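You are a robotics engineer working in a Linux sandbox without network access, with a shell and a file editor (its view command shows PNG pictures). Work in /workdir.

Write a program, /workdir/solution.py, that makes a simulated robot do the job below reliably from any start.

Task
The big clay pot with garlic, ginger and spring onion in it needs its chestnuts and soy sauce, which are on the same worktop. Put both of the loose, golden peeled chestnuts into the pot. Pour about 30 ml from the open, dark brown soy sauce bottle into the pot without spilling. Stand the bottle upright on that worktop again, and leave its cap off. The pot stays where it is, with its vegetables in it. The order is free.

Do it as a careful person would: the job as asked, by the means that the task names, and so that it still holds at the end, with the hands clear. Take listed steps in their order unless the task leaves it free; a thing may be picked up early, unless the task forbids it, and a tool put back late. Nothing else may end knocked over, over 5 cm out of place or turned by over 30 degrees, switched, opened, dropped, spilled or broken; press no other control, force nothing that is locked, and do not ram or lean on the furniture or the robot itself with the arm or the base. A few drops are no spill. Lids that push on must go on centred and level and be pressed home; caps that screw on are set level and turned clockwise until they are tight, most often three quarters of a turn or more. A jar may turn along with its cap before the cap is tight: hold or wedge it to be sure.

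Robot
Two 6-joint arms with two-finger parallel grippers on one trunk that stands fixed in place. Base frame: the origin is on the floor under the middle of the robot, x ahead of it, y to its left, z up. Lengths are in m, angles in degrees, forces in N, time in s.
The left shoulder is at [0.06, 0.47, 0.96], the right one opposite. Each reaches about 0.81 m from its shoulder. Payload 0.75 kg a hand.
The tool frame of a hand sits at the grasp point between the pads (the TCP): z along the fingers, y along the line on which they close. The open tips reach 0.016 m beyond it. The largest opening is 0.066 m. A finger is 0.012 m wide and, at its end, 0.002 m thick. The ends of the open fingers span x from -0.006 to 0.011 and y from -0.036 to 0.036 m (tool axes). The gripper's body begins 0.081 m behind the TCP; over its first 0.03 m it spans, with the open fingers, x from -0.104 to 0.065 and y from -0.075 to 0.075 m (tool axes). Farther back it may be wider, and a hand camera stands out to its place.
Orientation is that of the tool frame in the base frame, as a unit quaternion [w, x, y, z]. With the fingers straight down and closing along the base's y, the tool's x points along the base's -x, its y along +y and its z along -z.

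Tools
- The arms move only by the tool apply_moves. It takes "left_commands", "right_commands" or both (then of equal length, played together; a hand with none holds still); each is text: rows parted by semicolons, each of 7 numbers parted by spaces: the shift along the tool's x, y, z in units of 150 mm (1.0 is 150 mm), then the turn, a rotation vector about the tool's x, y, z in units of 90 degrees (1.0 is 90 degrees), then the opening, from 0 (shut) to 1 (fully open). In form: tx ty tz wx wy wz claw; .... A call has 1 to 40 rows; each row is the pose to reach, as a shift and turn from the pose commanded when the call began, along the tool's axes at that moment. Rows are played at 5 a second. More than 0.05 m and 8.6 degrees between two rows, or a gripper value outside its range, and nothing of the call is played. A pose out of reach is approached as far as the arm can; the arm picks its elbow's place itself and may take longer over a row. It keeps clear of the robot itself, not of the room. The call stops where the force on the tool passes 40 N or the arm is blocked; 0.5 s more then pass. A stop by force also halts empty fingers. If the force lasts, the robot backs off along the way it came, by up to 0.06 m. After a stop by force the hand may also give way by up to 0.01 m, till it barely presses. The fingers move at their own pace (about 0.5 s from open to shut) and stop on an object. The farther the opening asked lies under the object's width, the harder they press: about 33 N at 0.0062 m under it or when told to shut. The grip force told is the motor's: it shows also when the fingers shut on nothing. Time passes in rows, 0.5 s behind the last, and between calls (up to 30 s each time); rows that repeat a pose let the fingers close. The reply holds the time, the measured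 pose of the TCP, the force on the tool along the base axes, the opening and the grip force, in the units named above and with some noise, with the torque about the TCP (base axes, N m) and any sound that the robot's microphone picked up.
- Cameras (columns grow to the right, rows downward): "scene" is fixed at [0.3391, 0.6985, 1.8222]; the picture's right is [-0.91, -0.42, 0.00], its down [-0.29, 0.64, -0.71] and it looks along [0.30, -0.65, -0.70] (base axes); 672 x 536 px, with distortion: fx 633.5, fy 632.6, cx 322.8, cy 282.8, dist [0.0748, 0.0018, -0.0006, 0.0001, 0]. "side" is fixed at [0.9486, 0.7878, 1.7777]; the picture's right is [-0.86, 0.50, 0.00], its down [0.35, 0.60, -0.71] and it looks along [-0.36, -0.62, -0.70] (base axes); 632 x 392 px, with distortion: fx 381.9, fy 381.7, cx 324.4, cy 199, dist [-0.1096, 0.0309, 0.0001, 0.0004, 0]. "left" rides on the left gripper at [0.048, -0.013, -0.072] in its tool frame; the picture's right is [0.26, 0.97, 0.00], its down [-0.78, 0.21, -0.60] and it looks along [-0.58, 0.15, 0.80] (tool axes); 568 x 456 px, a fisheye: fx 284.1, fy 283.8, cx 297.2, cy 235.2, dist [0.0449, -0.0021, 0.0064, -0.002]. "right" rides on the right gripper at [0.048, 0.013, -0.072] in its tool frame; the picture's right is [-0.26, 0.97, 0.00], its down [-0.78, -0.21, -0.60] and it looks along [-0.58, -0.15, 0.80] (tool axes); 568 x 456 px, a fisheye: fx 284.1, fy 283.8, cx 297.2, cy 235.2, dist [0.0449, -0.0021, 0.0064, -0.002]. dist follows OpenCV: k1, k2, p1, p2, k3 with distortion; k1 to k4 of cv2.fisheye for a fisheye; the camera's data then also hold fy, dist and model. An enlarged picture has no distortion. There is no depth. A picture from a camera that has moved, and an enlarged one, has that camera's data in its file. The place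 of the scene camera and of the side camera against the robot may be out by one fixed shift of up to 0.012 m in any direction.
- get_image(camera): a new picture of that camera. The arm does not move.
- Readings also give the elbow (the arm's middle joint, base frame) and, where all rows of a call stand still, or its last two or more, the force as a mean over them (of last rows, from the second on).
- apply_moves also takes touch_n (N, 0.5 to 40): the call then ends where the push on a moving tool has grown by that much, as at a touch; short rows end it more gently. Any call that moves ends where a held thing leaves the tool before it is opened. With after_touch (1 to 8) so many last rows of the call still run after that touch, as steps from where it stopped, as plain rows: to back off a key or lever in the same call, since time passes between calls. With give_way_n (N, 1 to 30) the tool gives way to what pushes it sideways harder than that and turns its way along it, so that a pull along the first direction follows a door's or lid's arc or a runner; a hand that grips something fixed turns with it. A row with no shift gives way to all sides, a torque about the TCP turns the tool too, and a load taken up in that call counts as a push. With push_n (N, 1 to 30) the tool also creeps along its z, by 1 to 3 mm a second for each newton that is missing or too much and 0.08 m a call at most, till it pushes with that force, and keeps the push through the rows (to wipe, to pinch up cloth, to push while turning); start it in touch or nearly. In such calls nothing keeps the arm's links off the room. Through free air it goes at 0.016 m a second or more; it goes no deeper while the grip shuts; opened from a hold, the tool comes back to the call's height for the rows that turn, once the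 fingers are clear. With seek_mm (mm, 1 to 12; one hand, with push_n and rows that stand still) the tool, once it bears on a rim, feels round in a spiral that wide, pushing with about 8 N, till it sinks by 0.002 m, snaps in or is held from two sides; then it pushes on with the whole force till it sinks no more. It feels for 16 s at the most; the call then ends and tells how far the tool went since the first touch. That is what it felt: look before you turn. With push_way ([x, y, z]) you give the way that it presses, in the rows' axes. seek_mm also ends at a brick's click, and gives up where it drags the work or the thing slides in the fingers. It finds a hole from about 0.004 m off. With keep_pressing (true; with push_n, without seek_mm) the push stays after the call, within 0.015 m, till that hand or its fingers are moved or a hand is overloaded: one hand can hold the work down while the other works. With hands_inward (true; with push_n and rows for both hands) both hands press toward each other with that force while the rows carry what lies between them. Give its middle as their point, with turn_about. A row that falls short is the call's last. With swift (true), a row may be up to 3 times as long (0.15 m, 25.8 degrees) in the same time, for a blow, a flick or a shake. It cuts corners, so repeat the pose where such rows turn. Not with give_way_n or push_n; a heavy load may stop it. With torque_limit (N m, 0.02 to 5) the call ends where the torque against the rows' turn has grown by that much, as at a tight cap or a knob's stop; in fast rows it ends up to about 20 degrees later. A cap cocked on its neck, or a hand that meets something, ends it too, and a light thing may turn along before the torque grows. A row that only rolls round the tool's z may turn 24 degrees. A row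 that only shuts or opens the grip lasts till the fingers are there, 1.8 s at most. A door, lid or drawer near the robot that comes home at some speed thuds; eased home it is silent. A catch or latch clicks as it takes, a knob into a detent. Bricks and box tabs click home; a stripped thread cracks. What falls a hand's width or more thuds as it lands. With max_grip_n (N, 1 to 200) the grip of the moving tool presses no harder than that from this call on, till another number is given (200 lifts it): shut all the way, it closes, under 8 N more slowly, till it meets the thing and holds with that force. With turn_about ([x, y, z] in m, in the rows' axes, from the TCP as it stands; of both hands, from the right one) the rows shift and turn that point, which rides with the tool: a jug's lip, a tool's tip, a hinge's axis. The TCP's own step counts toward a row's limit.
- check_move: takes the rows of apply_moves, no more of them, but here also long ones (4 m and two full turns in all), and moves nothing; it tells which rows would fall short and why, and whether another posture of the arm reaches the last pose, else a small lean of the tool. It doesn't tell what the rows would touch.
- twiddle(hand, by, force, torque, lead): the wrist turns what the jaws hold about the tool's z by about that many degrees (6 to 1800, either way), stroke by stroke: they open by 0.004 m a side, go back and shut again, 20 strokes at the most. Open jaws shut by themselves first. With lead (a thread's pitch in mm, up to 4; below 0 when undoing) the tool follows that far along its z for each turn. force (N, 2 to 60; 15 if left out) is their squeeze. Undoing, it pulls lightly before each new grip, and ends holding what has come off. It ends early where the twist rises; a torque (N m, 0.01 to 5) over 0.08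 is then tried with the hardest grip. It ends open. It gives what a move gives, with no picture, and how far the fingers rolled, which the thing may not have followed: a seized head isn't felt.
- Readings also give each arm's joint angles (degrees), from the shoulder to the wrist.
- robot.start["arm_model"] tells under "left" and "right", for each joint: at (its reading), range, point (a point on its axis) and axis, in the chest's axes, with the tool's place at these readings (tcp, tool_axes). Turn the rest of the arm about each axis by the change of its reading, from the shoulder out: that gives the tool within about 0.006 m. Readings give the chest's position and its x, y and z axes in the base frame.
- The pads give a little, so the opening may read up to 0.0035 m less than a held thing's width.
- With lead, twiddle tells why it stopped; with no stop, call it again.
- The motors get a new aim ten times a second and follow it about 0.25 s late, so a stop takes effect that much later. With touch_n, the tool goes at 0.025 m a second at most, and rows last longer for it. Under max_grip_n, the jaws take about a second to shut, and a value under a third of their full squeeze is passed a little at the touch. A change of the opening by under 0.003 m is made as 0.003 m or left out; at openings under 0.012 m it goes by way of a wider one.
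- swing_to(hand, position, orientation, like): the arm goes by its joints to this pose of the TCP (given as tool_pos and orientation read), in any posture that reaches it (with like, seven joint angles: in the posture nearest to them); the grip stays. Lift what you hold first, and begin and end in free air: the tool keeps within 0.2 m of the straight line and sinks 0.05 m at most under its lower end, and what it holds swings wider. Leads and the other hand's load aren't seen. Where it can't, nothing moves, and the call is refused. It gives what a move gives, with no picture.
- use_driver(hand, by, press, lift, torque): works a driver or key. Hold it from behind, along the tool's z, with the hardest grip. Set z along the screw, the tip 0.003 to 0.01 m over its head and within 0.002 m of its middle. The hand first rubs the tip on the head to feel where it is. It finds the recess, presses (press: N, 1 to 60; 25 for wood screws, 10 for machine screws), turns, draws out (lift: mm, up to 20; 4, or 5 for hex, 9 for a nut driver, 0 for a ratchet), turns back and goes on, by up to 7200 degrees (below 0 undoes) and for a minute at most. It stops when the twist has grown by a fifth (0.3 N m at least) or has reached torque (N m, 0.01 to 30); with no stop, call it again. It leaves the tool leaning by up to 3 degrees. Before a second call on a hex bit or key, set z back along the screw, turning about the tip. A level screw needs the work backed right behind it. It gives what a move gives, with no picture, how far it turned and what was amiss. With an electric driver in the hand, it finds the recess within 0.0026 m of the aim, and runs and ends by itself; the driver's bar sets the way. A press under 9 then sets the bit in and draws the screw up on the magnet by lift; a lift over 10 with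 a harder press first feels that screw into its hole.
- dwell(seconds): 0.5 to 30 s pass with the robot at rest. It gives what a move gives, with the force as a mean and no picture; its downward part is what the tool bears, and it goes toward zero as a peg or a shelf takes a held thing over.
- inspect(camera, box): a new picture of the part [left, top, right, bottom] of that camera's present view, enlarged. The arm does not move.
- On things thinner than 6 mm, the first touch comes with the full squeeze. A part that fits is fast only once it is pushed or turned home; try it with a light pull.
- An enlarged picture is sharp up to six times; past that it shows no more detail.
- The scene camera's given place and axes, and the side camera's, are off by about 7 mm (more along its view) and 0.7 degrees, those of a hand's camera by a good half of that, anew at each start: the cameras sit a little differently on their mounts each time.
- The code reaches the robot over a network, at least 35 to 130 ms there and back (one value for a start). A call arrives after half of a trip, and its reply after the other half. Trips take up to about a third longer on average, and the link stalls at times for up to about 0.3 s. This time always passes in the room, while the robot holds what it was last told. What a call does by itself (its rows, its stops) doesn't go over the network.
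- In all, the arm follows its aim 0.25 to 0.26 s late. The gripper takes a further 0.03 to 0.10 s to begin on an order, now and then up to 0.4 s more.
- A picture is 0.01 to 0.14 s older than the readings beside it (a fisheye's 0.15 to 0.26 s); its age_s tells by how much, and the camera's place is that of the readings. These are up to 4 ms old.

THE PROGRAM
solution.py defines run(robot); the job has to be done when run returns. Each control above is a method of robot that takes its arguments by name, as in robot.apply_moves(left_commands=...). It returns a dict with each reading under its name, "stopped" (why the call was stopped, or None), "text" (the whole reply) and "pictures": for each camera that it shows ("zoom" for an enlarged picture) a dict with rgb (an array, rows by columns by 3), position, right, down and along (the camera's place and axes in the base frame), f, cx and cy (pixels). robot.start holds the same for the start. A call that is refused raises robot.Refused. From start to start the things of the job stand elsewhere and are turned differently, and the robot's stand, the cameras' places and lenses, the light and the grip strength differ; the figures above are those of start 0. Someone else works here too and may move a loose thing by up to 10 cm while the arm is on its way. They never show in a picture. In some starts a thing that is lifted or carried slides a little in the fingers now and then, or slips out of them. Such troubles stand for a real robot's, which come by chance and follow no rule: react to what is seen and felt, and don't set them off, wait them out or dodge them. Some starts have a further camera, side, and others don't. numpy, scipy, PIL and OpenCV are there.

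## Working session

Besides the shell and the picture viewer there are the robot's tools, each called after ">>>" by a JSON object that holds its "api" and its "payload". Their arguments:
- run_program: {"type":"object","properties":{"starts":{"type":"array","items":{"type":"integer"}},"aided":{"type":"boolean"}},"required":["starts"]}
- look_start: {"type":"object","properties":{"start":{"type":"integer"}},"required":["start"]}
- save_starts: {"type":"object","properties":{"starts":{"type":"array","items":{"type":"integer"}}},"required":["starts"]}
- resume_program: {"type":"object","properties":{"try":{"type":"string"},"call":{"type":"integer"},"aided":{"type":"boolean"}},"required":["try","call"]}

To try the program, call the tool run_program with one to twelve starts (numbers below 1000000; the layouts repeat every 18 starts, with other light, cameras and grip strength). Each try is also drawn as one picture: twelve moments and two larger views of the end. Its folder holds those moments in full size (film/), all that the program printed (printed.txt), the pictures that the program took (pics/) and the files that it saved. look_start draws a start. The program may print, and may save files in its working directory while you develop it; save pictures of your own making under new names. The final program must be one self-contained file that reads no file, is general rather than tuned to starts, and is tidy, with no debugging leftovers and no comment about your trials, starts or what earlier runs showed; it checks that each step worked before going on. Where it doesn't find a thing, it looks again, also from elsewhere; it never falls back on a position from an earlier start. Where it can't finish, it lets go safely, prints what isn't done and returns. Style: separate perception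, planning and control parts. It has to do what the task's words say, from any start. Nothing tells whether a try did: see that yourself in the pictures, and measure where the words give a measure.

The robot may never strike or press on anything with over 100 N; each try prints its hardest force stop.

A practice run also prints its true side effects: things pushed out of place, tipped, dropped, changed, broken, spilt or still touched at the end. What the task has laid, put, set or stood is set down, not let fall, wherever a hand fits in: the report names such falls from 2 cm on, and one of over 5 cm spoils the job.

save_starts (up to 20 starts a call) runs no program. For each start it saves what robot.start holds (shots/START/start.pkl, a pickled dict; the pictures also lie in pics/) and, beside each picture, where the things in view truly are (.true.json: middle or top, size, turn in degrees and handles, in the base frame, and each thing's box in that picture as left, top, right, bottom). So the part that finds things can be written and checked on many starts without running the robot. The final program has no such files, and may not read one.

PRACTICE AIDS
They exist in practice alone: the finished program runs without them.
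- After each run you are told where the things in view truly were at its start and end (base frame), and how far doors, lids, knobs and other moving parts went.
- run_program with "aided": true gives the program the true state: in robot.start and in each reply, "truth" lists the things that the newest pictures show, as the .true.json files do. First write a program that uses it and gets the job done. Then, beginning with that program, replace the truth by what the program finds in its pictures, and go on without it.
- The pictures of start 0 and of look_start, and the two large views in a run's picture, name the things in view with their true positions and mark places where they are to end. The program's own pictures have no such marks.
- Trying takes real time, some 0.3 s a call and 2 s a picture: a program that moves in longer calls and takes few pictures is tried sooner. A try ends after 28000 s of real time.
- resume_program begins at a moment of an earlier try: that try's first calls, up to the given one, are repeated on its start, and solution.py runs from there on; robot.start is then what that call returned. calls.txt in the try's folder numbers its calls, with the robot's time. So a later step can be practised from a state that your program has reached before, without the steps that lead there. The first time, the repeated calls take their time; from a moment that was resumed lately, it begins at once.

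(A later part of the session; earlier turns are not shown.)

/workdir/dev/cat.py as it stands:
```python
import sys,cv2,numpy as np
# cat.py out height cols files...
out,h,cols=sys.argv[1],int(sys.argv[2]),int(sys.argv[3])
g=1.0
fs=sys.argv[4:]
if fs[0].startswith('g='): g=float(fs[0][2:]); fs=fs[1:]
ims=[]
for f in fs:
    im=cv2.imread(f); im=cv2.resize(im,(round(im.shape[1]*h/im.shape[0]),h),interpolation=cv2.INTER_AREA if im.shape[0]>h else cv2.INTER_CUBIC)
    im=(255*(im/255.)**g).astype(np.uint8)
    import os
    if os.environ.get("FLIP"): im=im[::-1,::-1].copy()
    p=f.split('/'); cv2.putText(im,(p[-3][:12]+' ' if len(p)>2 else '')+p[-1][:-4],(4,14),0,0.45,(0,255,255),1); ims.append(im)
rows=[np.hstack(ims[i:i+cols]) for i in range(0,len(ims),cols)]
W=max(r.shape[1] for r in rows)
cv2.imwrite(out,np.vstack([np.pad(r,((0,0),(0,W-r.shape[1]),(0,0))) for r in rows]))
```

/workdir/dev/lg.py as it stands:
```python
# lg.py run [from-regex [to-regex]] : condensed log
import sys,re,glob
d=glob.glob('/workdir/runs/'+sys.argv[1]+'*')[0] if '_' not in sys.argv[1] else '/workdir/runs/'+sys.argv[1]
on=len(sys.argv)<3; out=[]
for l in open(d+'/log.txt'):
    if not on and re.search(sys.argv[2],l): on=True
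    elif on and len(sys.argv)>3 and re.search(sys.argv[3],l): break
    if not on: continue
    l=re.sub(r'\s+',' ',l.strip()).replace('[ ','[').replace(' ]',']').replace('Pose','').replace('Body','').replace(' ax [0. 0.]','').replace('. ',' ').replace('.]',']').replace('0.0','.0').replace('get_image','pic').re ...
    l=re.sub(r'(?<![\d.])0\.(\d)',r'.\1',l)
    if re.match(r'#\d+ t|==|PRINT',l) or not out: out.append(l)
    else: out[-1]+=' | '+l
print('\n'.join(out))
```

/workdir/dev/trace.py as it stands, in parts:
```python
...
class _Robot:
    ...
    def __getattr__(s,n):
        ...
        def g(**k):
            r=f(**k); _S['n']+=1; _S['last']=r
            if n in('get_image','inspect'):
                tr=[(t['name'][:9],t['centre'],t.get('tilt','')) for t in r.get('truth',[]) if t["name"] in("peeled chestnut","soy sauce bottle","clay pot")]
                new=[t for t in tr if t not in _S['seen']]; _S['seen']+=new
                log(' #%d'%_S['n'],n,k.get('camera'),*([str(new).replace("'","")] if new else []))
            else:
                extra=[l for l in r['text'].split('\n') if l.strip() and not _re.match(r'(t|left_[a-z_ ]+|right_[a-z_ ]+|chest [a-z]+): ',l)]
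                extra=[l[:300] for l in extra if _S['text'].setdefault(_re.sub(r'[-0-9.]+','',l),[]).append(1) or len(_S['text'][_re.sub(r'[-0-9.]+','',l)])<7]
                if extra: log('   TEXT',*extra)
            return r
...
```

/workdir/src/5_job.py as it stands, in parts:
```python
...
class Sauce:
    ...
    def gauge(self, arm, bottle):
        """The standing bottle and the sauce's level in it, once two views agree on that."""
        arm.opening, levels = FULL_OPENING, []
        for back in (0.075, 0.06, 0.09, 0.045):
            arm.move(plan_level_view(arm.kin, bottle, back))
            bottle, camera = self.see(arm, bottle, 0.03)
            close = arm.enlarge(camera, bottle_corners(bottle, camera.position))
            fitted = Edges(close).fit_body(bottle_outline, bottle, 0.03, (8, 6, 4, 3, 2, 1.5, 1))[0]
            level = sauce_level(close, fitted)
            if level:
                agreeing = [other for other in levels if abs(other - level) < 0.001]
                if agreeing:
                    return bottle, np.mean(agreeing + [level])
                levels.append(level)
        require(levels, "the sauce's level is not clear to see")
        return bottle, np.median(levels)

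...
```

>>> {"api": "run_program", "payload": {"starts": [110,111,122,124], "aided": true}}

```text
start 110: the program ran to its end; ended at 380 s after 277 calls; force stops 0; side effects: soy sauce tipped; spilled 33 ml or g; something was spilt; picture: runs/014_start110/film.png
truly, at the start (base frame, m): peeled chestnut middle [0.613, 0.232, 0.921], turned 166.0 degrees; clay pot middle [0.636, -0.081, 0.965], turned -6.0 degrees; peeled chestnut middle [0.611, 0.18, 0.921], turned 98.0 degrees; soy sauce bottle middle [0.617, -0.33, 1.004], turned -175.0 degrees; sink unit worktop top [0.808, -0.067, 0.91], turned -90.0 degrees; front left burner knob middle [0.413, -0.504, 0.866], turned to 0.0 degrees (shut 0.0, open 270.0); rear left burner knob middle [0.413, -0.621, 0.866], turned to 0.0 degrees (shut 0.0, open 270.0); medium burner cap middle [0.598, -0.528, 0.918], turned -180.0 degrees; oven dial middle [0.413, -0.758, 0.866], turned to 0.0 degrees (shut 0.0, open 270.0)
truly, at the end (base frame, m): peeled chestnut middle [0.675, -0.087, 0.932], turned 58.0 degrees; clay pot middle [0.636, -0.081, 0.965], turned -6.0 degrees; peeled chestnut middle [0.64, -0.041, 0.931], turned 162.0 degrees; soy sauce bottle middle [0.546, -0.354, 0.937], turned 108.0 degrees; sink unit worktop top [0.808, -0.067, 0.91], turned -90.0 degrees; front left burner knob middle [0.413, -0.504, 0.866], turned to 0.0 degrees (shut 0.0, open 270.0); rear left burner knob middle [0.413, -0.621, 0.866], turned to 0.0 degrees (shut 0.0, open 270.0); medium burner cap middle [0.598, -0.528, 0.918], turned -180.0 degrees; oven dial middle [0.413, -0.758, 0.866], turned to 0.0 degrees (shut 0.0, open 270.0)
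truly, parts that move: front left burner knob turns from 0 (shut) to 270 (open) degrees: 0 at the start, 0 to 0 on the way, 0 at the end; rear left burner knob turns from 0 (shut) to 270 (open) degrees: 0 at the start, 0 to 0 on the way, 0 at the end; oven dial turns from 0 (shut) to 270 (open) degrees: 0 at the start, 0 to 0 on the way, 0 at the end; kettle switch turns from 0 (shut) to 14 (open) degrees: 0 at the start, 0 to 0 on the way, 0 at the end
the bottle does not get down to the worktop
the bottle does not get down to the worktop
the bottle does not get down to the worktop
sauce: the bottle is still in the hand
Not done: the bottle is not stood back in its place

start 111: the program ran to its end; ended at 298 s after 219 calls; force stops 0; side effects: none; picture: runs/014_start111/film.png
truly, at the start (base frame, m): peeled chestnut middle [0.65, 0.319, 0.921], turned -70.0 degrees; clay pot middle [0.632, 0.061, 0.965], turned 174.0 degrees; peeled chestnut middle [0.514, 0.337, 0.921], turned -139.0 degrees; soy sauce bottle middle [0.669, -0.192, 1.004], turned -157.0 degrees; sink unit worktop top [0.808, 0.033, 0.91], turned -90.0 degrees; rear left burner knob middle [0.413, -0.521, 0.866], turned to 0.0 degrees (shut 0.0, open 270.0); front left burner knob middle [0.413, -0.404, 0.866], turned to 0.0 degrees (shut 0.0, open 270.0); oven dial middle [0.413, -0.658, 0.866], turned to 0.0 degrees (shut 0.0, open 270.0); medium burner cap middle [0.598, -0.428, 0.918], turned -180.0 degrees
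truly, at the end (base frame, m): peeled chestnut middle [0.658, 0.093, 0.935], turned -21.0 degrees; clay pot middle [0.632, 0.061, 0.965], turned 174.0 degrees; peeled chestnut middle [0.588, 0.03, 0.933], turned -67.0 degrees; soy sauce bottle middle [0.672, -0.192, 1.004], turned -157.0 degrees; sink unit worktop top [0.808, 0.033, 0.91], turned -90.0 degrees; rear left burner knob middle [0.413, -0.521, 0.866], turned to 0.0 degrees (shut 0.0, open 270.0); front left burner knob middle [0.413, -0.404, 0.866], turned to 0.0 degrees (shut 0.0, open 270.0); oven dial middle [0.413, -0.658, 0.866], turned to 0.0 degrees (shut 0.0, open 270.0); medium burner cap middle [0.598, -0.428, 0.918], turned -180.0 degrees
truly, parts that move: rear left burner knob turns from 0 (shut) to 270 (open) degrees: 0 at the start, 0 to 0 on the way, 0 at the end; front left burner knob turns from 0 (shut) to 270 (open) degrees: 0 at the start, 0 to 0 on the way, 0 at the end; oven dial turns from 0 (shut) to 270 (open) degrees: 0 at the start, 0 to 0 on the way, 0 at the end; kettle switch turns from 0 (shut) to 14 (open) degrees: 0 at the start, 0 to 0 on the way, 0 at the end; kettle lid turns from 0 (shut) to 82 (open) degrees: -0 at the start, -0 to -0 on the way, -0 at the end
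sauce: the bottle is not where the hand is going
sauce: the bottle is not where the hand is going
sauce: the bottle is not where the hand is going
sauce: the bottle is not where the hand is going
sauce: the bottle is not where the hand is going
sauce: the bottle is not where the hand is going
about 28 ml of sauce poured
Done.

start 122: the program ran to its end; ended at 801 s after 558 calls; force stops 0; side effects: none; picture: runs/014_start122/film.png
truly, at the start (base frame, m): peeled chestnut middle [0.541, 0.25, 0.921], turned 5.0 degrees; clay pot middle [0.62, -0.03, 0.965], turned 180.0 degrees; peeled chestnut middle [0.616, 0.249, 0.921], turned 55.0 degrees; soy sauce bottle middle [0.562, -0.298, 1.004], turned -81.0 degrees; sink unit worktop top [0.808, -0.017, 0.91], turned -90.0 degrees; front left burner knob middle [0.413, -0.454, 0.866], turned to 0.0 degrees (shut 0.0, open 270.0); rear left burner knob middle [0.413, -0.571, 0.866], turned to 0.0 degrees (shut 0.0, open 270.0); medium burner cap middle [0.598, -0.478, 0.918], turned -180.0 degrees; oven dial middle [0.413, -0.708, 0.866], turned to 0.0 degrees (shut 0.0, open 270.0)
truly, at the end (base frame, m): peeled chestnut middle [0.655, -0.04, 0.939], turned -89.0 degrees; clay pot middle [0.62, -0.03, 0.965], turned -180.0 degrees; peeled chestnut middle [0.624, -0.006, 0.932], turned -162.0 degrees; soy sauce bottle middle [0.592, -0.297, 1.004], turned -81.0 degrees; sink unit worktop top [0.808, -0.017, 0.91], turned -90.0 degrees; front left burner knob middle [0.413, -0.454, 0.866], turned to 0.0 degrees (shut 0.0, open 270.0); rear left burner knob middle [0.413, -0.571, 0.866], turned to 0.0 degrees (shut 0.0, open 270.0); medium burner cap middle [0.598, -0.478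, 0.918], turned -180.0 degrees; oven dial middle [0.413, -0.708, 0.866], turned to 0.0 degrees (shut 0.0, open 270.0); left burner grate middle [0.703, -0.466, 0.926], turned 180.0 degrees
truly, parts that move: front left burner knob turns from 0 (shut) to 270 (open) degrees: 0 at the start, 0 to 0 on the way, 0 at the end; rear left burner knob turns from 0 (shut) to 270 (open) degrees: 0 at the start, 0 to 0 on the way, 0 at the end; oven dial turns from 0 (shut) to 270 (open) degrees: 0 at the start, 0 to 0 on the way, 0 at the end; kettle switch turns from 0 (shut) to 14 (open) degrees: 0 at the start, 0 to 0 on the way, 0 at the end
Not done: only about 20 ml of sauce poured

start 124: the program ran to its end; ended at 217 s after 162 calls; force stops 0; side effects: none; picture: runs/014_start124/film.png
truly, at the start (base frame, m): peeled chestnut middle [0.588, 0.288, 0.921], turned 178.0 degrees; clay pot middle [0.62, 0.02, 0.965], turned 180.0 degrees; peeled chestnut middle [0.595, 0.238, 0.921], turned -93.0 degrees; soy sauce bottle middle [0.578, -0.208, 1.004], turned 33.0 degrees; sink unit worktop top [0.808, 0.033, 0.91], turned -90.0 degrees; rear left burner knob middle [0.413, -0.521, 0.866], turned to 0.0 degrees (shut 0.0, open 270.0); front left burner knob middle [0.413, -0.404, 0.866], turned to 0.0 degrees (shut 0.0, open 270.0); oven dial middle [0.413, -0.658, 0.866], turned to 0.0 degrees (shut 0.0, open 270.0); medium burner cap middle [0.598, -0.428, 0.918], turned -180.0 degrees
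truly, at the end (base frame, m): peeled chestnut middle [0.655, 0.028, 0.94], turned -152.0 degrees; clay pot middle [0.62, 0.02, 0.965], turned -180.0 degrees; peeled chestnut middle [0.621, -0.013, 0.932], turned -70.0 degrees; soy sauce bottle middle [0.578, -0.206, 1.004], turned 32.0 degrees; sink unit worktop top [0.808, 0.033, 0.91], turned -90.0 degrees; rear left burner knob middle [0.413, -0.521, 0.866], turned to 0.0 degrees (shut 0.0, open 270.0); front left burner knob middle [0.413, -0.404, 0.866], turned to 0.0 degrees (shut 0.0, open 270.0); oven dial middle [0.413, -0.658, 0.866], turned to 0.0 degrees (shut 0.0, open 270.0); medium burner cap middle [0.598, -0.428, 0.918], turned -180.0 degrees; rear right burner knob middle [0.413, -0.795, 0.866], turned to 0.0 degrees (shut 0.0, open 270.0)
truly, parts that move: rear left burner knob turns from 0 (shut) to 270 (open) degrees: 0 at the start, 0 to 0 on the way, 0 at the end; front left burner knob turns from 0 (shut) to 270 (open) degrees: 0 at the start, 0 to 0 on the way, 0 at the end; oven dial turns from 0 (shut) to 270 (open) degrees: 0 at the start, 0 to 0 on the way, 0 at the end; rear right burner knob turns from 0 (shut) to 270 (open) degrees: 0 at the start, 0 to 0 on the way, 0 at the end
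about 36 ml of sauce poured
Done.
```

```bash
cd /workdir; cat > dev/l.sh <<'EOF'
#!/bin/sh
# l.sh RUN from to width
python3 /workdir/dev/lg.py "$1" "$2" ${3:+"$3"} | sed -E 's/ F \[[^]]*\]//; s/ q \[[^]]*\]//; s/ \(\.?[0-9.]+s\)//g; s/ w \.0[0-9]+ g0//' | cut -c1-${4:-220}
EOF
chmod +x dev/l.sh; grep -h TEXT runs/014_*/log.txt | sed -E 's/[-0-9.]+/#/g' | cut -c1-250 | sort | uniq -c | sort -rn | head -20; dev/l.sh 014_start110 '^== lift' '' 260 | awk 'NR<12 || !/dark_area -> .0$/'
```

```text
     24    TEXT right joints allow a turn about the tool's z of: [#, #]
     24    TEXT left joints allow a turn about the tool's z of: [#, #]
      3    TEXT heard: thud
== lift right (([.6271 -.3557 .9119]), ([.6332 -.3559 .9934] y10 p15), ([.6326 -.3481 .9915] y12 p15), 0, 15) wall 348
#132 t182.4 r n8 ([.6363 -.3565 1.0214] y9 p18) err [1 -0 -33] [.7 3.7 -.1] w .049 g21 T3.25
#133 t185.4 r n12 ([.6411 -.3579 1.1502] y10 p30) err [8 2 -35] [.5 3.5 -.1] w .049 g21 T14.89 | #134 pic right [(B, [.63, -.337, 1.163], 14)] | refind_held (([.0854 .0012 .0169] [-.956 -.021 -.293]), .4734)
== pour right left 147.3081 wall 359
#135 t190.3 r n17 ([.6559 -.244 1.1549] y1 p16) err [1 -2 -12] [-.7 1.2 .3] w .049 g21 T54.25 | #136 pic right [(B, [.638, -.215, 1.162], 55)] | refind_held (([.0758 .0004 .0135] [-.967 -.018 -.254]), .5385)
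#137 t193.8 r n10 ([.6647 -.2472 1.0936] y2 p17) err [0 1 -4] [-.3 .2 .3] w .049 g21 T73.86
#138 t194.6 r n1 ([.6655 -.2496 1.0864] y1 p18) err [0 2 -5] [-.6 .2 -.1] w .049 g20 T74.08 | #139 pic right [(B, [.646, -.217, 1.09], 74)] | refind_held (([.081 .0013 .0127] [-.967 -.021 -.256]), .5434) | #140 pic left | #141 inspect left
#142 t197.2 r n3 ([.6661 -.2516 1.0841] y1 p18) err [1 -0 -7] [-.6 .6 .1] w .049 g21 T78.34 | #143 inspect left [(B, [.647, -.218, 1.087], 78)] | dark_area -> .0
#144 t198.4 r n3 ([.6659 -.2516 1.0831] y1 p19) err [1 -0 -8] [-.9 .6 -.1] w .049 g21 T79.09 | #145 inspect left [(B, [.647, -.218, 1.086], 79)] | dark_area -> .0
#146 t199.7 r n3 ([.6662 -.2516 1.0834] y1 p18) err [1 -0 -8] [-.7 .5 .1] w .049 g21 T79.57 | #147 inspect left | dark_area -> .0
#148 t201.0 r n3 ([.6662 -.2515 1.0829] y1 p19) err [1 -0 -9] [-.8 .6 -.2] w .049 g21 T80.53 | #149 inspect left [(B, [.647, -.218, 1.086], 80)] | dark_area -> .0
#168 t213.5 r n3 ([.666 -.2518 1.079] y1 p19) err [1 -0 -13] [-1.1 .6 -.4] w .049 g21 T84.52 | #169 inspect left | dark_area -> .9388
#170 t214.8 r n3 ([.6663 -.2512 1.0795] y1 p19) err [1 0 -12] [-.9 .4 -.3] w .049 g20 T84.76 | #171 inspect left [(B, [.647, -.218, 1.082], 85)] | dark_area -> 5.8672
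#172 t216.0 r n3 ([.6662 -.2512 1.079] y1 p19) err [1 0 -13] [-1.1 .4 0] w .049 g21 T85.37
#173 t217.2 r n3 ([.6662 -.2512 1.079] y1 p19) err [1 0 -13] [-1 .4 0] w .049 g21 T86.29
#174 t218.4 r n3 ([.666 -.2512 1.0786] y1 p19) err [1 0 -13] [-1.2 .4 -.6] w .049 g21 T87.16
#175 t219.5 r n3 ([.6661 -.2512 1.0784] y1 p19) err [1 0 -13] [-1.3 .3 -1] w .049 g21 T87.07
#176 t220.7 r n3 ([.6662 -.2514 1.0787] y1 p19) err [1 0 -13] [-1.1 .3 -.4] w .049 g21 T86.16
#177 t221.8 r n3 ([.6661 -.2515 1.078] y1 p19) err [1 0 -14] [-1.3 .4 -.5] w .049 g21 T86.71
#179 t228.5 r n3 ([.6669 -.2515 1.0793] y1 p19) err [2 -0 -12] [-.8 .5 -.7] w .049 g21 T79.66 | #180 pic right [(N, [.67, -.087, .932], 172), (B, [.648, -.218, 1.082], 79)] | refind_held (([.0818 .0009 .0135] [-.965 -.018 -.263]), .5546)
== stand right (([.6271 -.3557 .9119]), ([.6332 -.3559 .9934] y10 p15), ([.6326 -.3481 .9915] y12 p15), 0, 15) wall 644
#181 t232.0 r n10 ([.6697 -.2432 1.1258] y1 p19) err [4 0 -23] [-1 1.8 -1.1] w .049 g21 T50.56
#182 t235.8 r n16 ([.6384 -.3569 1.1449] y10 p31) err [8 4 -27] [.5 2.9 -.3] w .0486 g20 T15.75 | #183 pic right [(N, [.641, -.046, .931], 162), (B, [.624, -.337, 1.156], 12)] | refind_held (([.0836 .0016 .0161] [-.95 -.032 -.311]), .5311)
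#184 t239.2 r n9 ([.6311 -.3512 1.0636] y9 p18) err [3 -0 -21] [.4 2.5 -.1] w .0486 g21 T.50
#185 t241.6 r n9 ([.6338 -.3506 1.0343] y10 p16) err [-0 1 -3] [.1 .6 -.2] w .0486 g21 T1.93
#186 t243.1 r n5 ([.6366 -.355 1.013] y10 p19) err [-2 0 -6] [-.1 1 -.3] w .0486 g20 T.46
#187 t243.9 r n1 ([.6368 -.3557 1.0126] y9 p19) err [-2 -2 -10] [.4 1.6 -.4] w .0486 g21 T.64
#188 t245.9 r n7 ([.6402 -.3519 .9995] y10 p17) err [1 -2 -3] [.3 .7 -.1] w .0486 g21 T.96
#189 t247.2 r n4 ([.6385 -.3501 .9959] y10 p17) err [2 1 1] [0 0 -.1] w .0486 g20 T.70
#190 t248.0 r n1 ([.6385 -.3503 .9958] y10 p17) err [3 3 4] [-.5 -.7 -.1] w .0486 g20 T.71
#191 t249.0 r n1 ([.6378 -.3526 .9931] y9 p18) err [2 1 1] [0 -.3 0]
#192 t251.4 r n9 ([.5467 -.3728 .981] y11 p17) err [2 0 -11] [.3 1.7 -.4]
#193 t253.8 r n9 ([.5318 -.3764 1.0377] y11 p47) err [1 -1 -16] [.4 1.9 -.1]
== gauge right ([.6271 -.3557 .9119]) wall 786
#194 t256.0 r n8 ([.5525 -.3701 1.1505] y11 p68) err [-1 1 -1] [-0 .2 -.4] | #195 pic right [(B, [.622, -.327, 1.004], 0)] | refind_bottle (([.6274 -.3689 .9088] ax [.9 2.4]), .734) | level right ([.6337 -.3508 .9121]) tilt [-5.1 -3.1 -0] in tool [-9.2 -10.8 1
#197 t258.3 r n1 ([.5743 -.3647 1.1506] y12 p66) err [-1 -2 -1] [-.1 .6 .2] | #198 pic right | refind_bottle (([.6461 -.3506 .9115] ax [-1.2 .3]), .7268) | level right ([.6373 -.3486 .9086]) tilt [-4.8 -1.9 0] in tool [1.3 -.3 176.3] | #199 inspect right | sau
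#200 t260.7 r n1 ([.5562 -.3673 1.1337] y12 p70) err [7 -0 -15] [0 1.6 .3] | #201 pic right | refind_bottle (([.6238 -.3499 .911] ax [.4 -.4]), .7448) | level right ([.6264 -.3526 .9117]) tilt [-5.2 -2.3 0] in tool [-15.3 2.7 160.1] | #202 inspect right | sauc
== serve right ([.6264 -.3526 .9117]) 123.0728 wall 834
#203 t264.4 l n8 ([.494 .0635 1.1847] y-43 p43) err [-1 -0 -3] [-.4 .3 .1] | #204 pic left | find_pot (([.6387 -.0753 .9068] ax [.3 -.3]), .6872) | level left ([.6408 -.0778 .9095]) tilt [.8 -1.4 0] in tool [7.3 -4.6 283.5]
#205 t267.0 l n8 ([.449 .1044 1.1089] y-42 p33) err [4 -3 -16] [-.4 2 .3] | #206 pic left | refind_pot (([.6432 -.0746 .9107] ax [-.3 .3]), .7808) | level left ([.6417 -.0732 .9078]) tilt [1.1 -1.2 0] in tool [-42.6 -1.8 286.6]
== grasp right ([.6264 -.3526 .9117]) wall 851 | plan_bottle_grasp (0, 15)
#207 t269.4 r n8 ([.5328 -.3727 1.0422] y11 p46) err [2 0 -11] [.3 1.5 0] | #208 pic right | refind_bottle (([.6322 -.3511 .9112] ax [-.8 -1.7]), .7284) | level right ([.6283 -.3594 .9065]) tilt [-6.9 -1.4 .1] in tool [-36.1 -.5 107.4]
#209 t273.1 r n11 ([.5423 -.3646 1.0026] y11 p14) err [2 -1 4] [0 .1 -.2]
#210 t274.5 r n4 ([.545 -.3741 .9874] y11 p15) err [1 1 4] [-0 -.3 -.1] | #211 pic right | refind_bottle (([.6307 -.36 .9071] ax [1.4 -0]), .701) | level right ([.6338 -.3601 .9137]) tilt [-6.9 -2.8 0] in tool [-20.1 -2.9 86.4]
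#212 t277.5 r n6 ([.5874 -.3713 .99] y9 p15) err [-2 -1 -0] [-0 .1 -.2]
#213 t278.2 r n1 ([.5903 -.3698 .9934] y9 p15) err [-2 -3 -1] [.4 .4 -.1] | #214 pic right | refind_bottle (([.6344 -.3556 .915] ax [-.6 -.1]), .683) | level right ([.633 -.3558 .9124]) tilt [-7 -2.2 .1] in tool [-11.3 6.9 43.6]
#215 t281.0 r n6 ([.6384 -.3539 .9921] y10 p15) err [-2 -2 -1] [.1 .2 -.2] | #216 pic right | refind_bottle (([.6317 -.3515 .912] ax [.2 -.4]), .6047) | level right ([.6322 -.3525 .9123]) tilt [-7.4 -2.4 0] in tool [3.6 2.9 -5.2]
#217 t283.1 r n1 ([.6388 -.3534 .9928] y10 p14) err [-2 -2 -1] [.1 .2 -.1] w .049 g21 T3.91
== lift right (([.6322 -.3525 .9123]), ([.6388 -.3534 .9928] y10 p14), ([.6383 -.3454 .9908] y12 p15), 0, 15) wall 885
#218 t285.8 r n8 ([.6422 -.3536 1.0293] y10 p17) err [1 -1 -25] [.4 2.6 -.2] w .0482 g21 T2.46
#219 t288.8 r n12 ([.6466 -.3558 1.1448] y10 p31) err [7 3 -32] [.5 3.4 -.1] w .0482 g21 T16.32 | #220 pic right [(B, [.622, -.338, 1.124], 14)] | refind_held (([.0652 .0012 -.0187] [-.994 0 .109]), .3085)
== pour right left 123.0728 wall 898
#221 t293.7 r n17 ([.6556 -.246 1.1531] y1 p16) err [0 -3 -10] [-.7 1.5 .5] w .0482 g21 T54.27 | #222 pic right [(B, [.64, -.246, 1.139], 54)] | refind_held (([.0997 .0003 .0141] [-.968 -.018 -.251]), .2914)
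#223 t297.0 r n9 ([.6646 -.2433 1.0927] y2 p17) err [1 1 -4] [-.4 .4 .5] w .0482 g21 T75.51
#224 t297.8 r n1 ([.6645 -.246 1.0883] y2 p18) err [1 1 -3] [-.3 0 .3] w .0482 g21 T75.58 | #225 pic right [(B, [.652, -.247, 1.083], 75)] | refind_held (([.0597 .0007 -.0032] [-.997 -.029 .067]), .3399) | #226 pic left | #227 inspect left
#228 t300.2 r n3 ([.6644 -.247 1.0861] y2 p18) err [0 1 -5] [-.6 .1 .3] w .0482 g21 T80.11 | #229 inspect left [(B, [.653, -.248, 1.083], 79)] | dark_area -> .9436
#234 t304.0 r n3 ([.6645 -.2479 1.0843] y1 p18) err [1 -0 -7] [-.6 .4 .4] w .0482 g21 T81.99 | #235 inspect left [(N, [.642, -.045, .931], 162), (B, [.653, -.249, 1.082], 81)] | dark_area -> 6.6051
#236 t305.2 r n3 ([.6645 -.2479 1.0839] y1 p18) err [1 -0 -7] [-.6 .5 .6] w .0482 g22 T82.02
#238 t311.9 r n3 ([.6643 -.2476 1.0814] y1 p19) err [0 0 -10] [-1 .6 .2] w .0482 g21 T74.79 | #239 pic right [(N, [.672, -.087, .932], 172), (N, [.643, -.044, .931], 162), (B, [.652, -.249, 1.076], 74)] | refind_held (([.0627 .0005 .0027] [-.994 -.012 -.106]),
== stand right (([.6322 -.3525 .9123]), ([.6388 -.3534 .9928] y10 p14), ([.6383 -.3454 .9908] y12 p15), 0, 15) wall 1015
#240 t315.3 r n9 ([.6686 -.2461 1.1175] y1 p19) err [4 1 -29] [-1.4 2.3 -.8] w .0482 g21 T51.09
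#241 t319.0 r n16 ([.6437 -.355 1.1499] y11 p30) err [8 3 -27] [.4 3 -.3] w .0482 g21 T15.86 | #242 pic right [(N, [.673, -.088, .932], 172), (B, [.62, -.337, 1.129], 13)] | refind_held (([.0667 .0004 .0048] [-.984 -.014 -.177]), .2725)
#243 t322.4 r n10 ([.6323 -.3483 1.0599] y10 p14) err [4 -1 -21] [.1 2.6 -.1] w .0482 g20 T.46
#244 t324.7 r n9 ([.6338 -.3483 1.0317] y10 p13) err [-0 1 -2] [.3 .7 -.2] w .0482 g21 T1.89
#245 t326.3 r n5 ([.6378 -.3488 1.0307] y11 p12) err [-1 3 16] [-.4 -1.8 -.2] w .0482 g21 T2.51
#246 t327.7 r n4 ([.6397 -.3498 1.0305] y11 p13) err [0 4 27] [-.9 -3.4 .4] w .0482 g21 T1.81
#247 t329.6 r n7 ([.6418 -.3498 1.0286] y10 p12) err [4 5 49] [-1 -5.9 .1] w .0482 g21 T2.44
#248 t330.4 r n1 ([.6398 -.3508 1.0206] y10 p15) err [5 6 41] [-.8 -5.5 -.1] w .0479 g21 T.36
#249 t331.4 r n1 ([.6398 -.3513 1.0202] y10 p15) err [6 6 41] [-1 -5 .1] w .0482 g21 T.55
PRINT the bottle does not get down to the worktop
== stand right (([.6322 -.3525 .9123]), ([.6388 -.3534 .9928] y10 p14), ([.6383 -.3454 .9908] y12 p15), 0, 15) wall 1218 | #250 pic right [(N, [.675, -.087, .932], 172), (N, [.641, -.042, .931], 162), (B, [.62, -.329, 1.005], 3)] | refind_held (([.0982 .0014 .
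#251 t334.1 r n7 ([.6337 -.3583 1.0182] y9 p22) err [1 1 -26] [.2 2.6 -.1] w .0482 g22 T7.67
#252 t335.4 r n4 ([.6374 -.3504 1.0361] y10 p13) err [1 -2 -2] [.2 .7 -0] w .0482 g21 T1.90
#253 t337.0 r n5 ([.6382 -.3494 1.0214] y10 p13) err [1 -1 6] [-.1 -.4 -.5] w .0482 g21 T1.22
#254 t338.4 r n4 ([.6386 -.3502 1.0215] y10 p13) err [1 -0 15] [-.2 -1.8 -.5] w .0482 g21 T1.31
#255 t340.6 r n8 ([.6413 -.3485 1.0208] y11 p11) err [4 1 41] [-.9 -4.8 -.6] w .0479 g21 T3.08
#256 t341.3 r n1 ([.6395 -.3513 1.0176] y10 p14) err [5 2 38] [-.9 -5.2 -.1] w .0482 g22 T.58
#257 t342.1 r n1 ([.6382 -.3521 1.016] y10 p15) err [5 1 36] [-.8 -4.6 .3] w .0482 g22 T.72
PRINT the bottle does not get down to the worktop
== stand right (([.6322 -.3525 .9123]), ([.6388 -.3534 .9928] y10 p14), ([.6383 -.3454 .9908] y12 p15), 0, 15) wall 1305 | #258 pic right [(N, [.64, -.041, .931], 162), (B, [.618, -.33, 1.006], 11)] | refind_held (([.0941 .0014 .0148] [-.958 -.035 -.283]), .35
#259 t345.0 r n7 ([.6353 -.3544 1.0147] y9 p22) err [1 1 -29] [.3 3.1 -.2] w .0482 g21 T7.72
#260 t346.6 r n4 ([.6377 -.3493 1.035] y10 p13) err [1 -2 -7] [.3 1.2 -.2] w .0482 g21 T1.89
#261 t348.1 r n5 ([.6375 -.3486 1.0181] y11 p14) err [0 1 -1] [-.1 .5 -.2] w .0482 g21 T.72
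#262 t348.9 r n1 ([.6379 -.3499 1.0156] y10 p14) err [-0 2 1] [-.4 -0 .1] w .0482 g21 T.64
#263 t351.1 r n8 ([.6412 -.349 1.016] y10 p11) err [3 2 29] [-.7 -3.4 .3] w .0482 g21 T3.39
#264 t352.4 r n4 ([.6393 -.351 1.0136] y10 p13) err [4 3 34] [-.7 -4.6 .4] w .0482 g21 T1.24
#265 t353.2 r n1 ([.6383 -.3513 1.0122] y10 p15) err [3 3 32] [-.6 -4.5 .4] w .0482 g21 T.18
PRINT the bottle does not get down to the worktop
PRINT sauce: the bottle is still in the hand
== park wall 1333
#266 t356.8 l n15 ([.303 .469 1.1518] y168 p89) err [3 -1 -6] [-.1 .9 .1]
#267 t360.2 r n14 ([.6385 -.3514 1.133] y11 p54) err [0 0 -7] [.4 1.1 .1] w .0482 g21 T39.56
== let_go right wall 1343
#268 t361.1 r n1 ([.6389 -.3535 1.1333] y11 p54) err [-0 0 -7] [.2 1.1 .1] w .0482 g21 T39.65
#269 t364.5 r n14 ([.6387 -.3409 1.0148] y10 p17) err [4 -1 -27] [.4 3.3 -.1] w .0479 g21 T2.14
#270 t365.9 r n4 ([.6382 -.3497 1.0348] y10 p14) err [4 2 -25] [.3 3 -.2] w .0479 g21 T.26
#271 t368.1 r n8 ([.6351 -.3536 1.0153] y11 p12) err [0 1 -3] [-.1 .5 -.4] w .0479 g22 T2.50
#272 t369.6 r n5 ([.6386 -.3537 1.0141] y10 p12) err [0 0 18] [-.4 -2.1 -.2] w .0479 g21 T2.65
#273 t371.0 r n4 ([.6404 -.3533 1.0138] y10 p13) err [2 1 30] [-.5 -3.8 -0] w .0479 g22 T1.75
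#274 t371.9 r n1 ([.6407 -.3556 .9875] y10 p16) err [2 0 4] [-.2 -.5 -.2]
#275 t374.0 r n7 ([.5843 -.3655 .993] y10 p16) err [2 -1 -15] [.3 1.7 -.3]
#276 t377.6 r n15 ([.5835 -.3653 1.1384] y11 p65) err [-1 0 -2] [0 .1 -0]
#277 t380.4 r n11 ([.3051 -.4701 1.1562] y179 p89) err [5 -0 -2] [.1 .4 -.2]
PRINT Not done: the bottle is not stood back in its place
```

View /workdir/runs/014_start110/film.png

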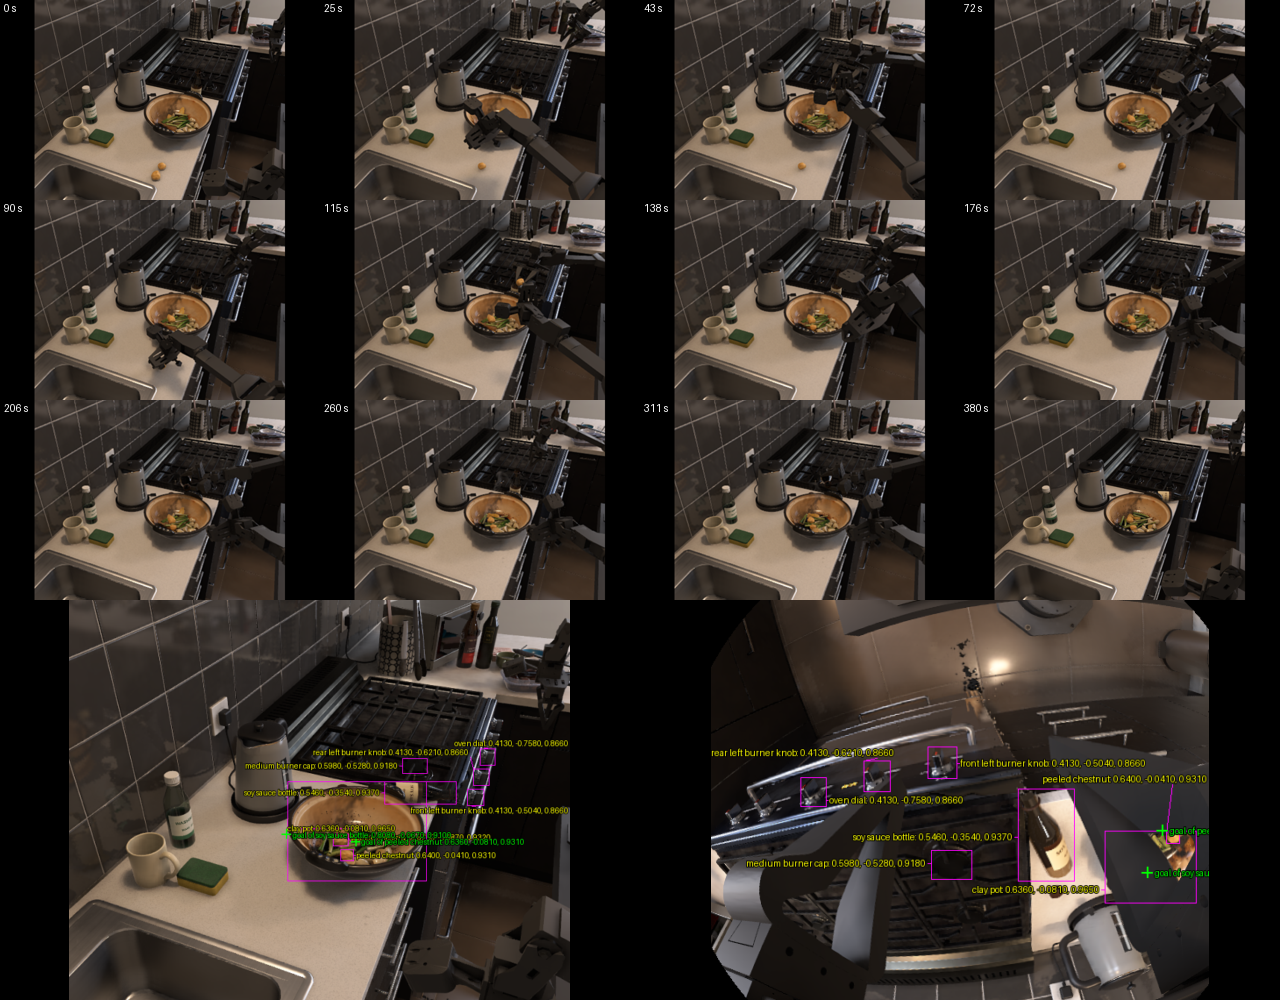

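```bash
cd /workdir && grep -n -B1 thud runs/014_*/log.txt | cut -c1-200; cd runs/014_start110/pics; ls *_right.png | tail -22 | tr '\n' ' '; cd /workdir; FLIP=1 python3 dev/cat.py dev/v.png 380 4 $(ls runs/014_start110/pics/*_right.png | tail -8)
```

```text
runs/014_start111/log.txt-269-== stand right (Body([ 0.6716 -0.1813  0.9082] ax [0. 0.]), Pose([ 0.6769 -0.1778  0.9894] y25 p15), Pose([ 0.6769 -0.1775  0.9881] y25 p15), 0, 15) wall 552
runs/014_start111/log.txt:270:   TEXT heard: thud
--
runs/014_start122/log.txt-403- #222 t302.4 r n3 Pose([ 0.6507 -0.1385  1.0893] y10 p18) err [  1.   2. -13.] [-1.5 -0.1 -0.7] F [-3. -2. -1.] w 0.0484 g32 q [ 37  31  66 -69  29 -24] T84.99 
runs/014_start122/log.txt:404:   TEXT heard: thud
--
runs/014_start124/log.txt-269- #140 t180.1 r n10 Pose([ 0.6438 -0.1175  1.1076] y12 p20) err [  6.   8. -43.] [-2.6  2.4 -2. ] F [12. 12. -7.] w 0.0495 g33 q [ 38  32  59 -52  33   1] T51.21 
runs/014_start124/log.txt:270:   TEXT heard: thud
149_right.png 153_right.png 155_right.png 160_right.png 162_right.png 165_right.png 209_right.png 213_right.png 226_right.png 229_right.png 233_right.png 240_right.png 244_right.png 247_right.png 249_right.png 253_right.png 256_right.png 259_right.png 274_right.png 277_right.png 286_right.png 294_right.png 
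```

View /workdir/dev/v.png

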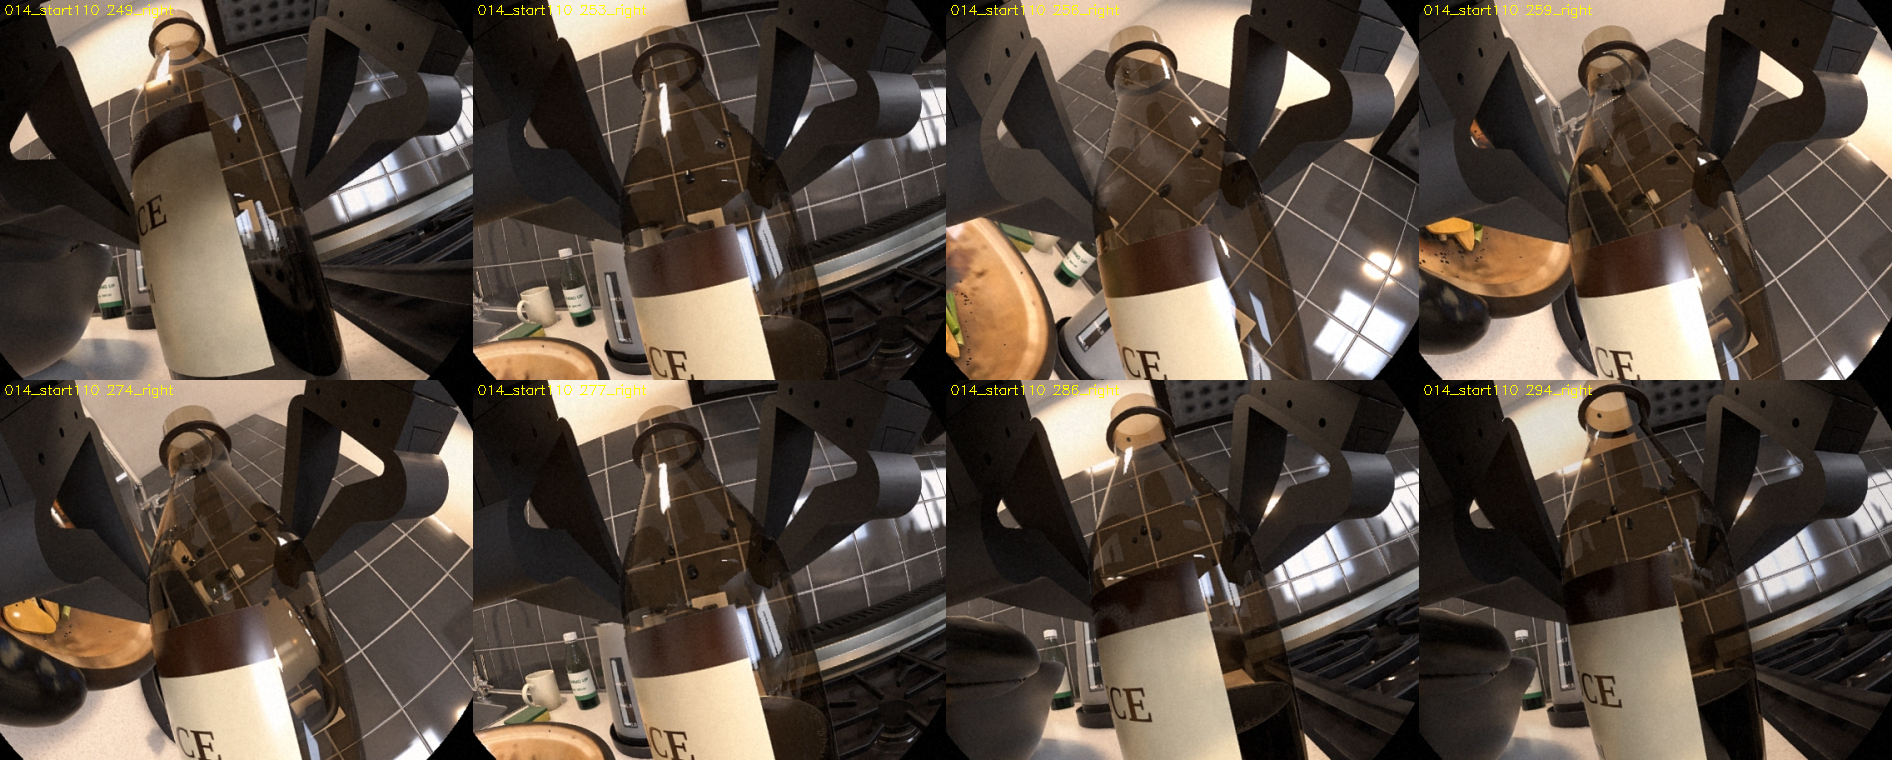

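```bash
cd /workdir && for r in 110 111 122 124; do echo "--- $r"; grep -E "sauce_level|PRINT|== serve" runs/014_start$r/log.txt | sed -E 's/ +/ /g; s/sauce_level//; s/== serve right Body\([^)]*\)/SERVE/; s/wall.*//' | tr '\n' '|' | cut -c1-1500; echo; done; dev/l.sh 014_start111 '^== gauge' '' 400 | grep -E "refind_bottle|PRINT|find_bottle" | sed -E 's/ err \[[^]]*\] \[[^]]*\]//; s/ \| level.*//' | head -24
```

```text
--- 110
  0.071 |  0.0686 |  0.0708 |SERVE 147.3081 |  0.0594 |  0.0492 |  0.0594 |SERVE 123.0728 |PRINT the bottle does not get down to the worktop|PRINT the bottle does not get down to the worktop|PRINT the bottle does not get down to the worktop|PRINT sauce: the bottle is still in the hand|PRINT Not done: the bottle is not stood back in its place|

--- 111
  0.0758 |  0.076 |SERVE 157.8451 |  0.0628 |PRINT sauce: the bottle is not where the hand is going|  0.0628 |PRINT sauce: the bottle is not where the hand is going|  0.0626 |PRINT sauce: the bottle is not where the hand is going|  0.0626 |  0.0556 |  0.0774 |PRINT sauce: the bottle is not where the hand is going|  0.0626 |PRINT sauce: the bottle is not where the hand is going|  0.0626 |PRINT sauce: the bottle is not where the hand is going|  0.0626 |  0.063 |PRINT about 28 ml of sauce poured|PRINT Done.|

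--- 122
  0.0758 |  0.0758 |SERVE 157.6344 |  0.0758 |  0.0758 |SERVE 157.6344 |  0.0666 |  0.0666 |SERVE 138.2462 |  0.0666 |  0.0666 |SERVE 138.2462 |  0.0666 |  0.0666 |SERVE 138.2462 |  0.0664 |  0.0666 |SERVE 138.0355 |  0.0664 |  0.0666 |SERVE 138.0355 |  0.0664 |  0.0666 |SERVE 138.0355 |PRINT Not done: only about 20 ml of sauce poured|

--- 124
  0.0792 |  0.0792 |SERVE 164.7996 |  0.0622 |  0.0566 |  0.0622 |PRINT about 36 ml of sauce poured|PRINT Done.|

#66 t92.2 r n8 ([.6171 -.2425 1.1307] y22 p52) | #67 pic right | mount_error ([.0009 .003 -.0041], .7257) | refind_bottle (([.6814 -.1923 .9072] ax [.1 .1]), .6691)
#69 t94.7 r n4 ([.6273 -.217 1.1462] y24 p45) | #70 pic right | mount_error ([.0008 .0022 -.0032], .7839) | refind_bottle (([.6818 -.1853 .9096] ax [-.5 -.7]), .5191)
#76 t103.4 r n6 ([.5931 -.2291 1.0279] y24 p47) | #77 pic right | refind_bottle (([.6736 -.1907 .9046] ax [.3 .1]), .736)
#80 t109.3 r n1 ([.5985 -.2249 .9869] y24 p15) | #81 pic right | refind_bottle (([.668 -.1735 .9086] ax [1.3 -1.7]), .6413)
#84 t113.6 r n1 ([.6314 -.1957 .9883] y25 p15) | #85 pic right | refind_bottle (([.6723 -.1807 .9106] ax [-.6 .1]), .6938)
#87 t117.4 r n1 ([.6758 -.1768 .9895] y25 p15) | #88 pic right | refind_bottle (([.6721 -.1821 .9084] ax [-.2 .4]), .5926)
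#152 t191.5 r n6 ([.6027 -.2118 1.1466] y25 p49) | #153 pic right [(N, [.658, .093, .935], 22), (N, [.588, .03, .933], 127), (B, [.672, -.192, 1.004], 0)] | refind_bottle (([.6824 -.2025 .9075] ax [0 1.6]), .6173)
#155 t193.8 r n1 ([.6261 -.2142 1.15] y24 p43) | #156 pic right | refind_bottle (([.6878 -.1878 .9062] ax [-.8 -.5]), .4983)
PRINT sauce: the bottle is not where the hand is going
#157 t197.7 r n10 ([.4378 -.3148 1.2624] y22 p61) w .0 g25 | #158 pic right | find_pot (([.6686 .0385 .9072] ax [-1.3 -1]), .6036)
#161 t205.9 r n8 ([.6152 -.2425 1.1333] y22 p51) | #162 pic right | refind_bottle (([.6832 -.1931 .9068] ax [.6 .2]), .6698)
#164 t208.8 r n4 ([.6322 -.2169 1.1505] y24 p42) | #165 pic right | refind_bottle (([.6863 -.1834 .9093] ax [-.7 -.9]), .4285)
PRINT sauce: the bottle is not where the hand is going
#166 t212.7 r n10 ([.4384 -.3141 1.2623] y22 p61) w .0 g24 | #167 pic right | find_pot (([.6701 .0402 .9094] ax [-1.2 -1.1]), .6052)
#170 t221.0 r n8 ([.6175 -.2415 1.1307] y22 p51) | #171 pic right | refind_bottle (([.6864 -.1905 .9073] ax [.4 -.3]), .6987)
#173 t223.9 r n4 ([.6341 -.2176 1.1459] y23 p42) | #174 pic right | refind_bottle (([.6867 -.1862 .9086] ax [-1.1 -.4]), .4482)
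PRINT sauce: the bottle is not where the hand is going
#175 t227.7 r n10 ([.4388 -.3146 1.2613] y22 p61) w .0 g22 | #176 pic right | find_pot (([.6686 .0353 .9038] ax [-1.2 -.5]), .5981)
#179 t235.8 r n8 ([.6162 -.243 1.1302] y22 p52) | #180 pic right | refind_bottle (([.6848 -.1933 .9056] ax [.4 -.1]), .7142)
#182 t238.4 r n4 ([.6327 -.2191 1.1456] y23 p43) | #183 pic right | refind_bottle (([.6893 -.1841 .9123] ax [-1.1 -.8]), .5069)
#185 t241.1 r n1 ([.6067 -.2237 1.1225] y24 p53) | #186 pic right | refind_bottle (([.6654 -.1972 .8987] ax [2.5 1.3]), .6825)
#188 t243.9 r n4 ([.6397 -.2068 1.1452] y24 p41) | #189 pic right | refind_bottle (([.6948 -.1816 .9139] ax [-1.8 -1.2]), .4418)
PRINT sauce: the bottle is not where the hand is going
#190 t247.5 r n11 ([.4384 -.3164 1.2621] y22 p61) w .0 g24 | #191 pic right | find_pot (([.6832 .0421 .919] ax [-2.5 -1.3]), .5984)
```

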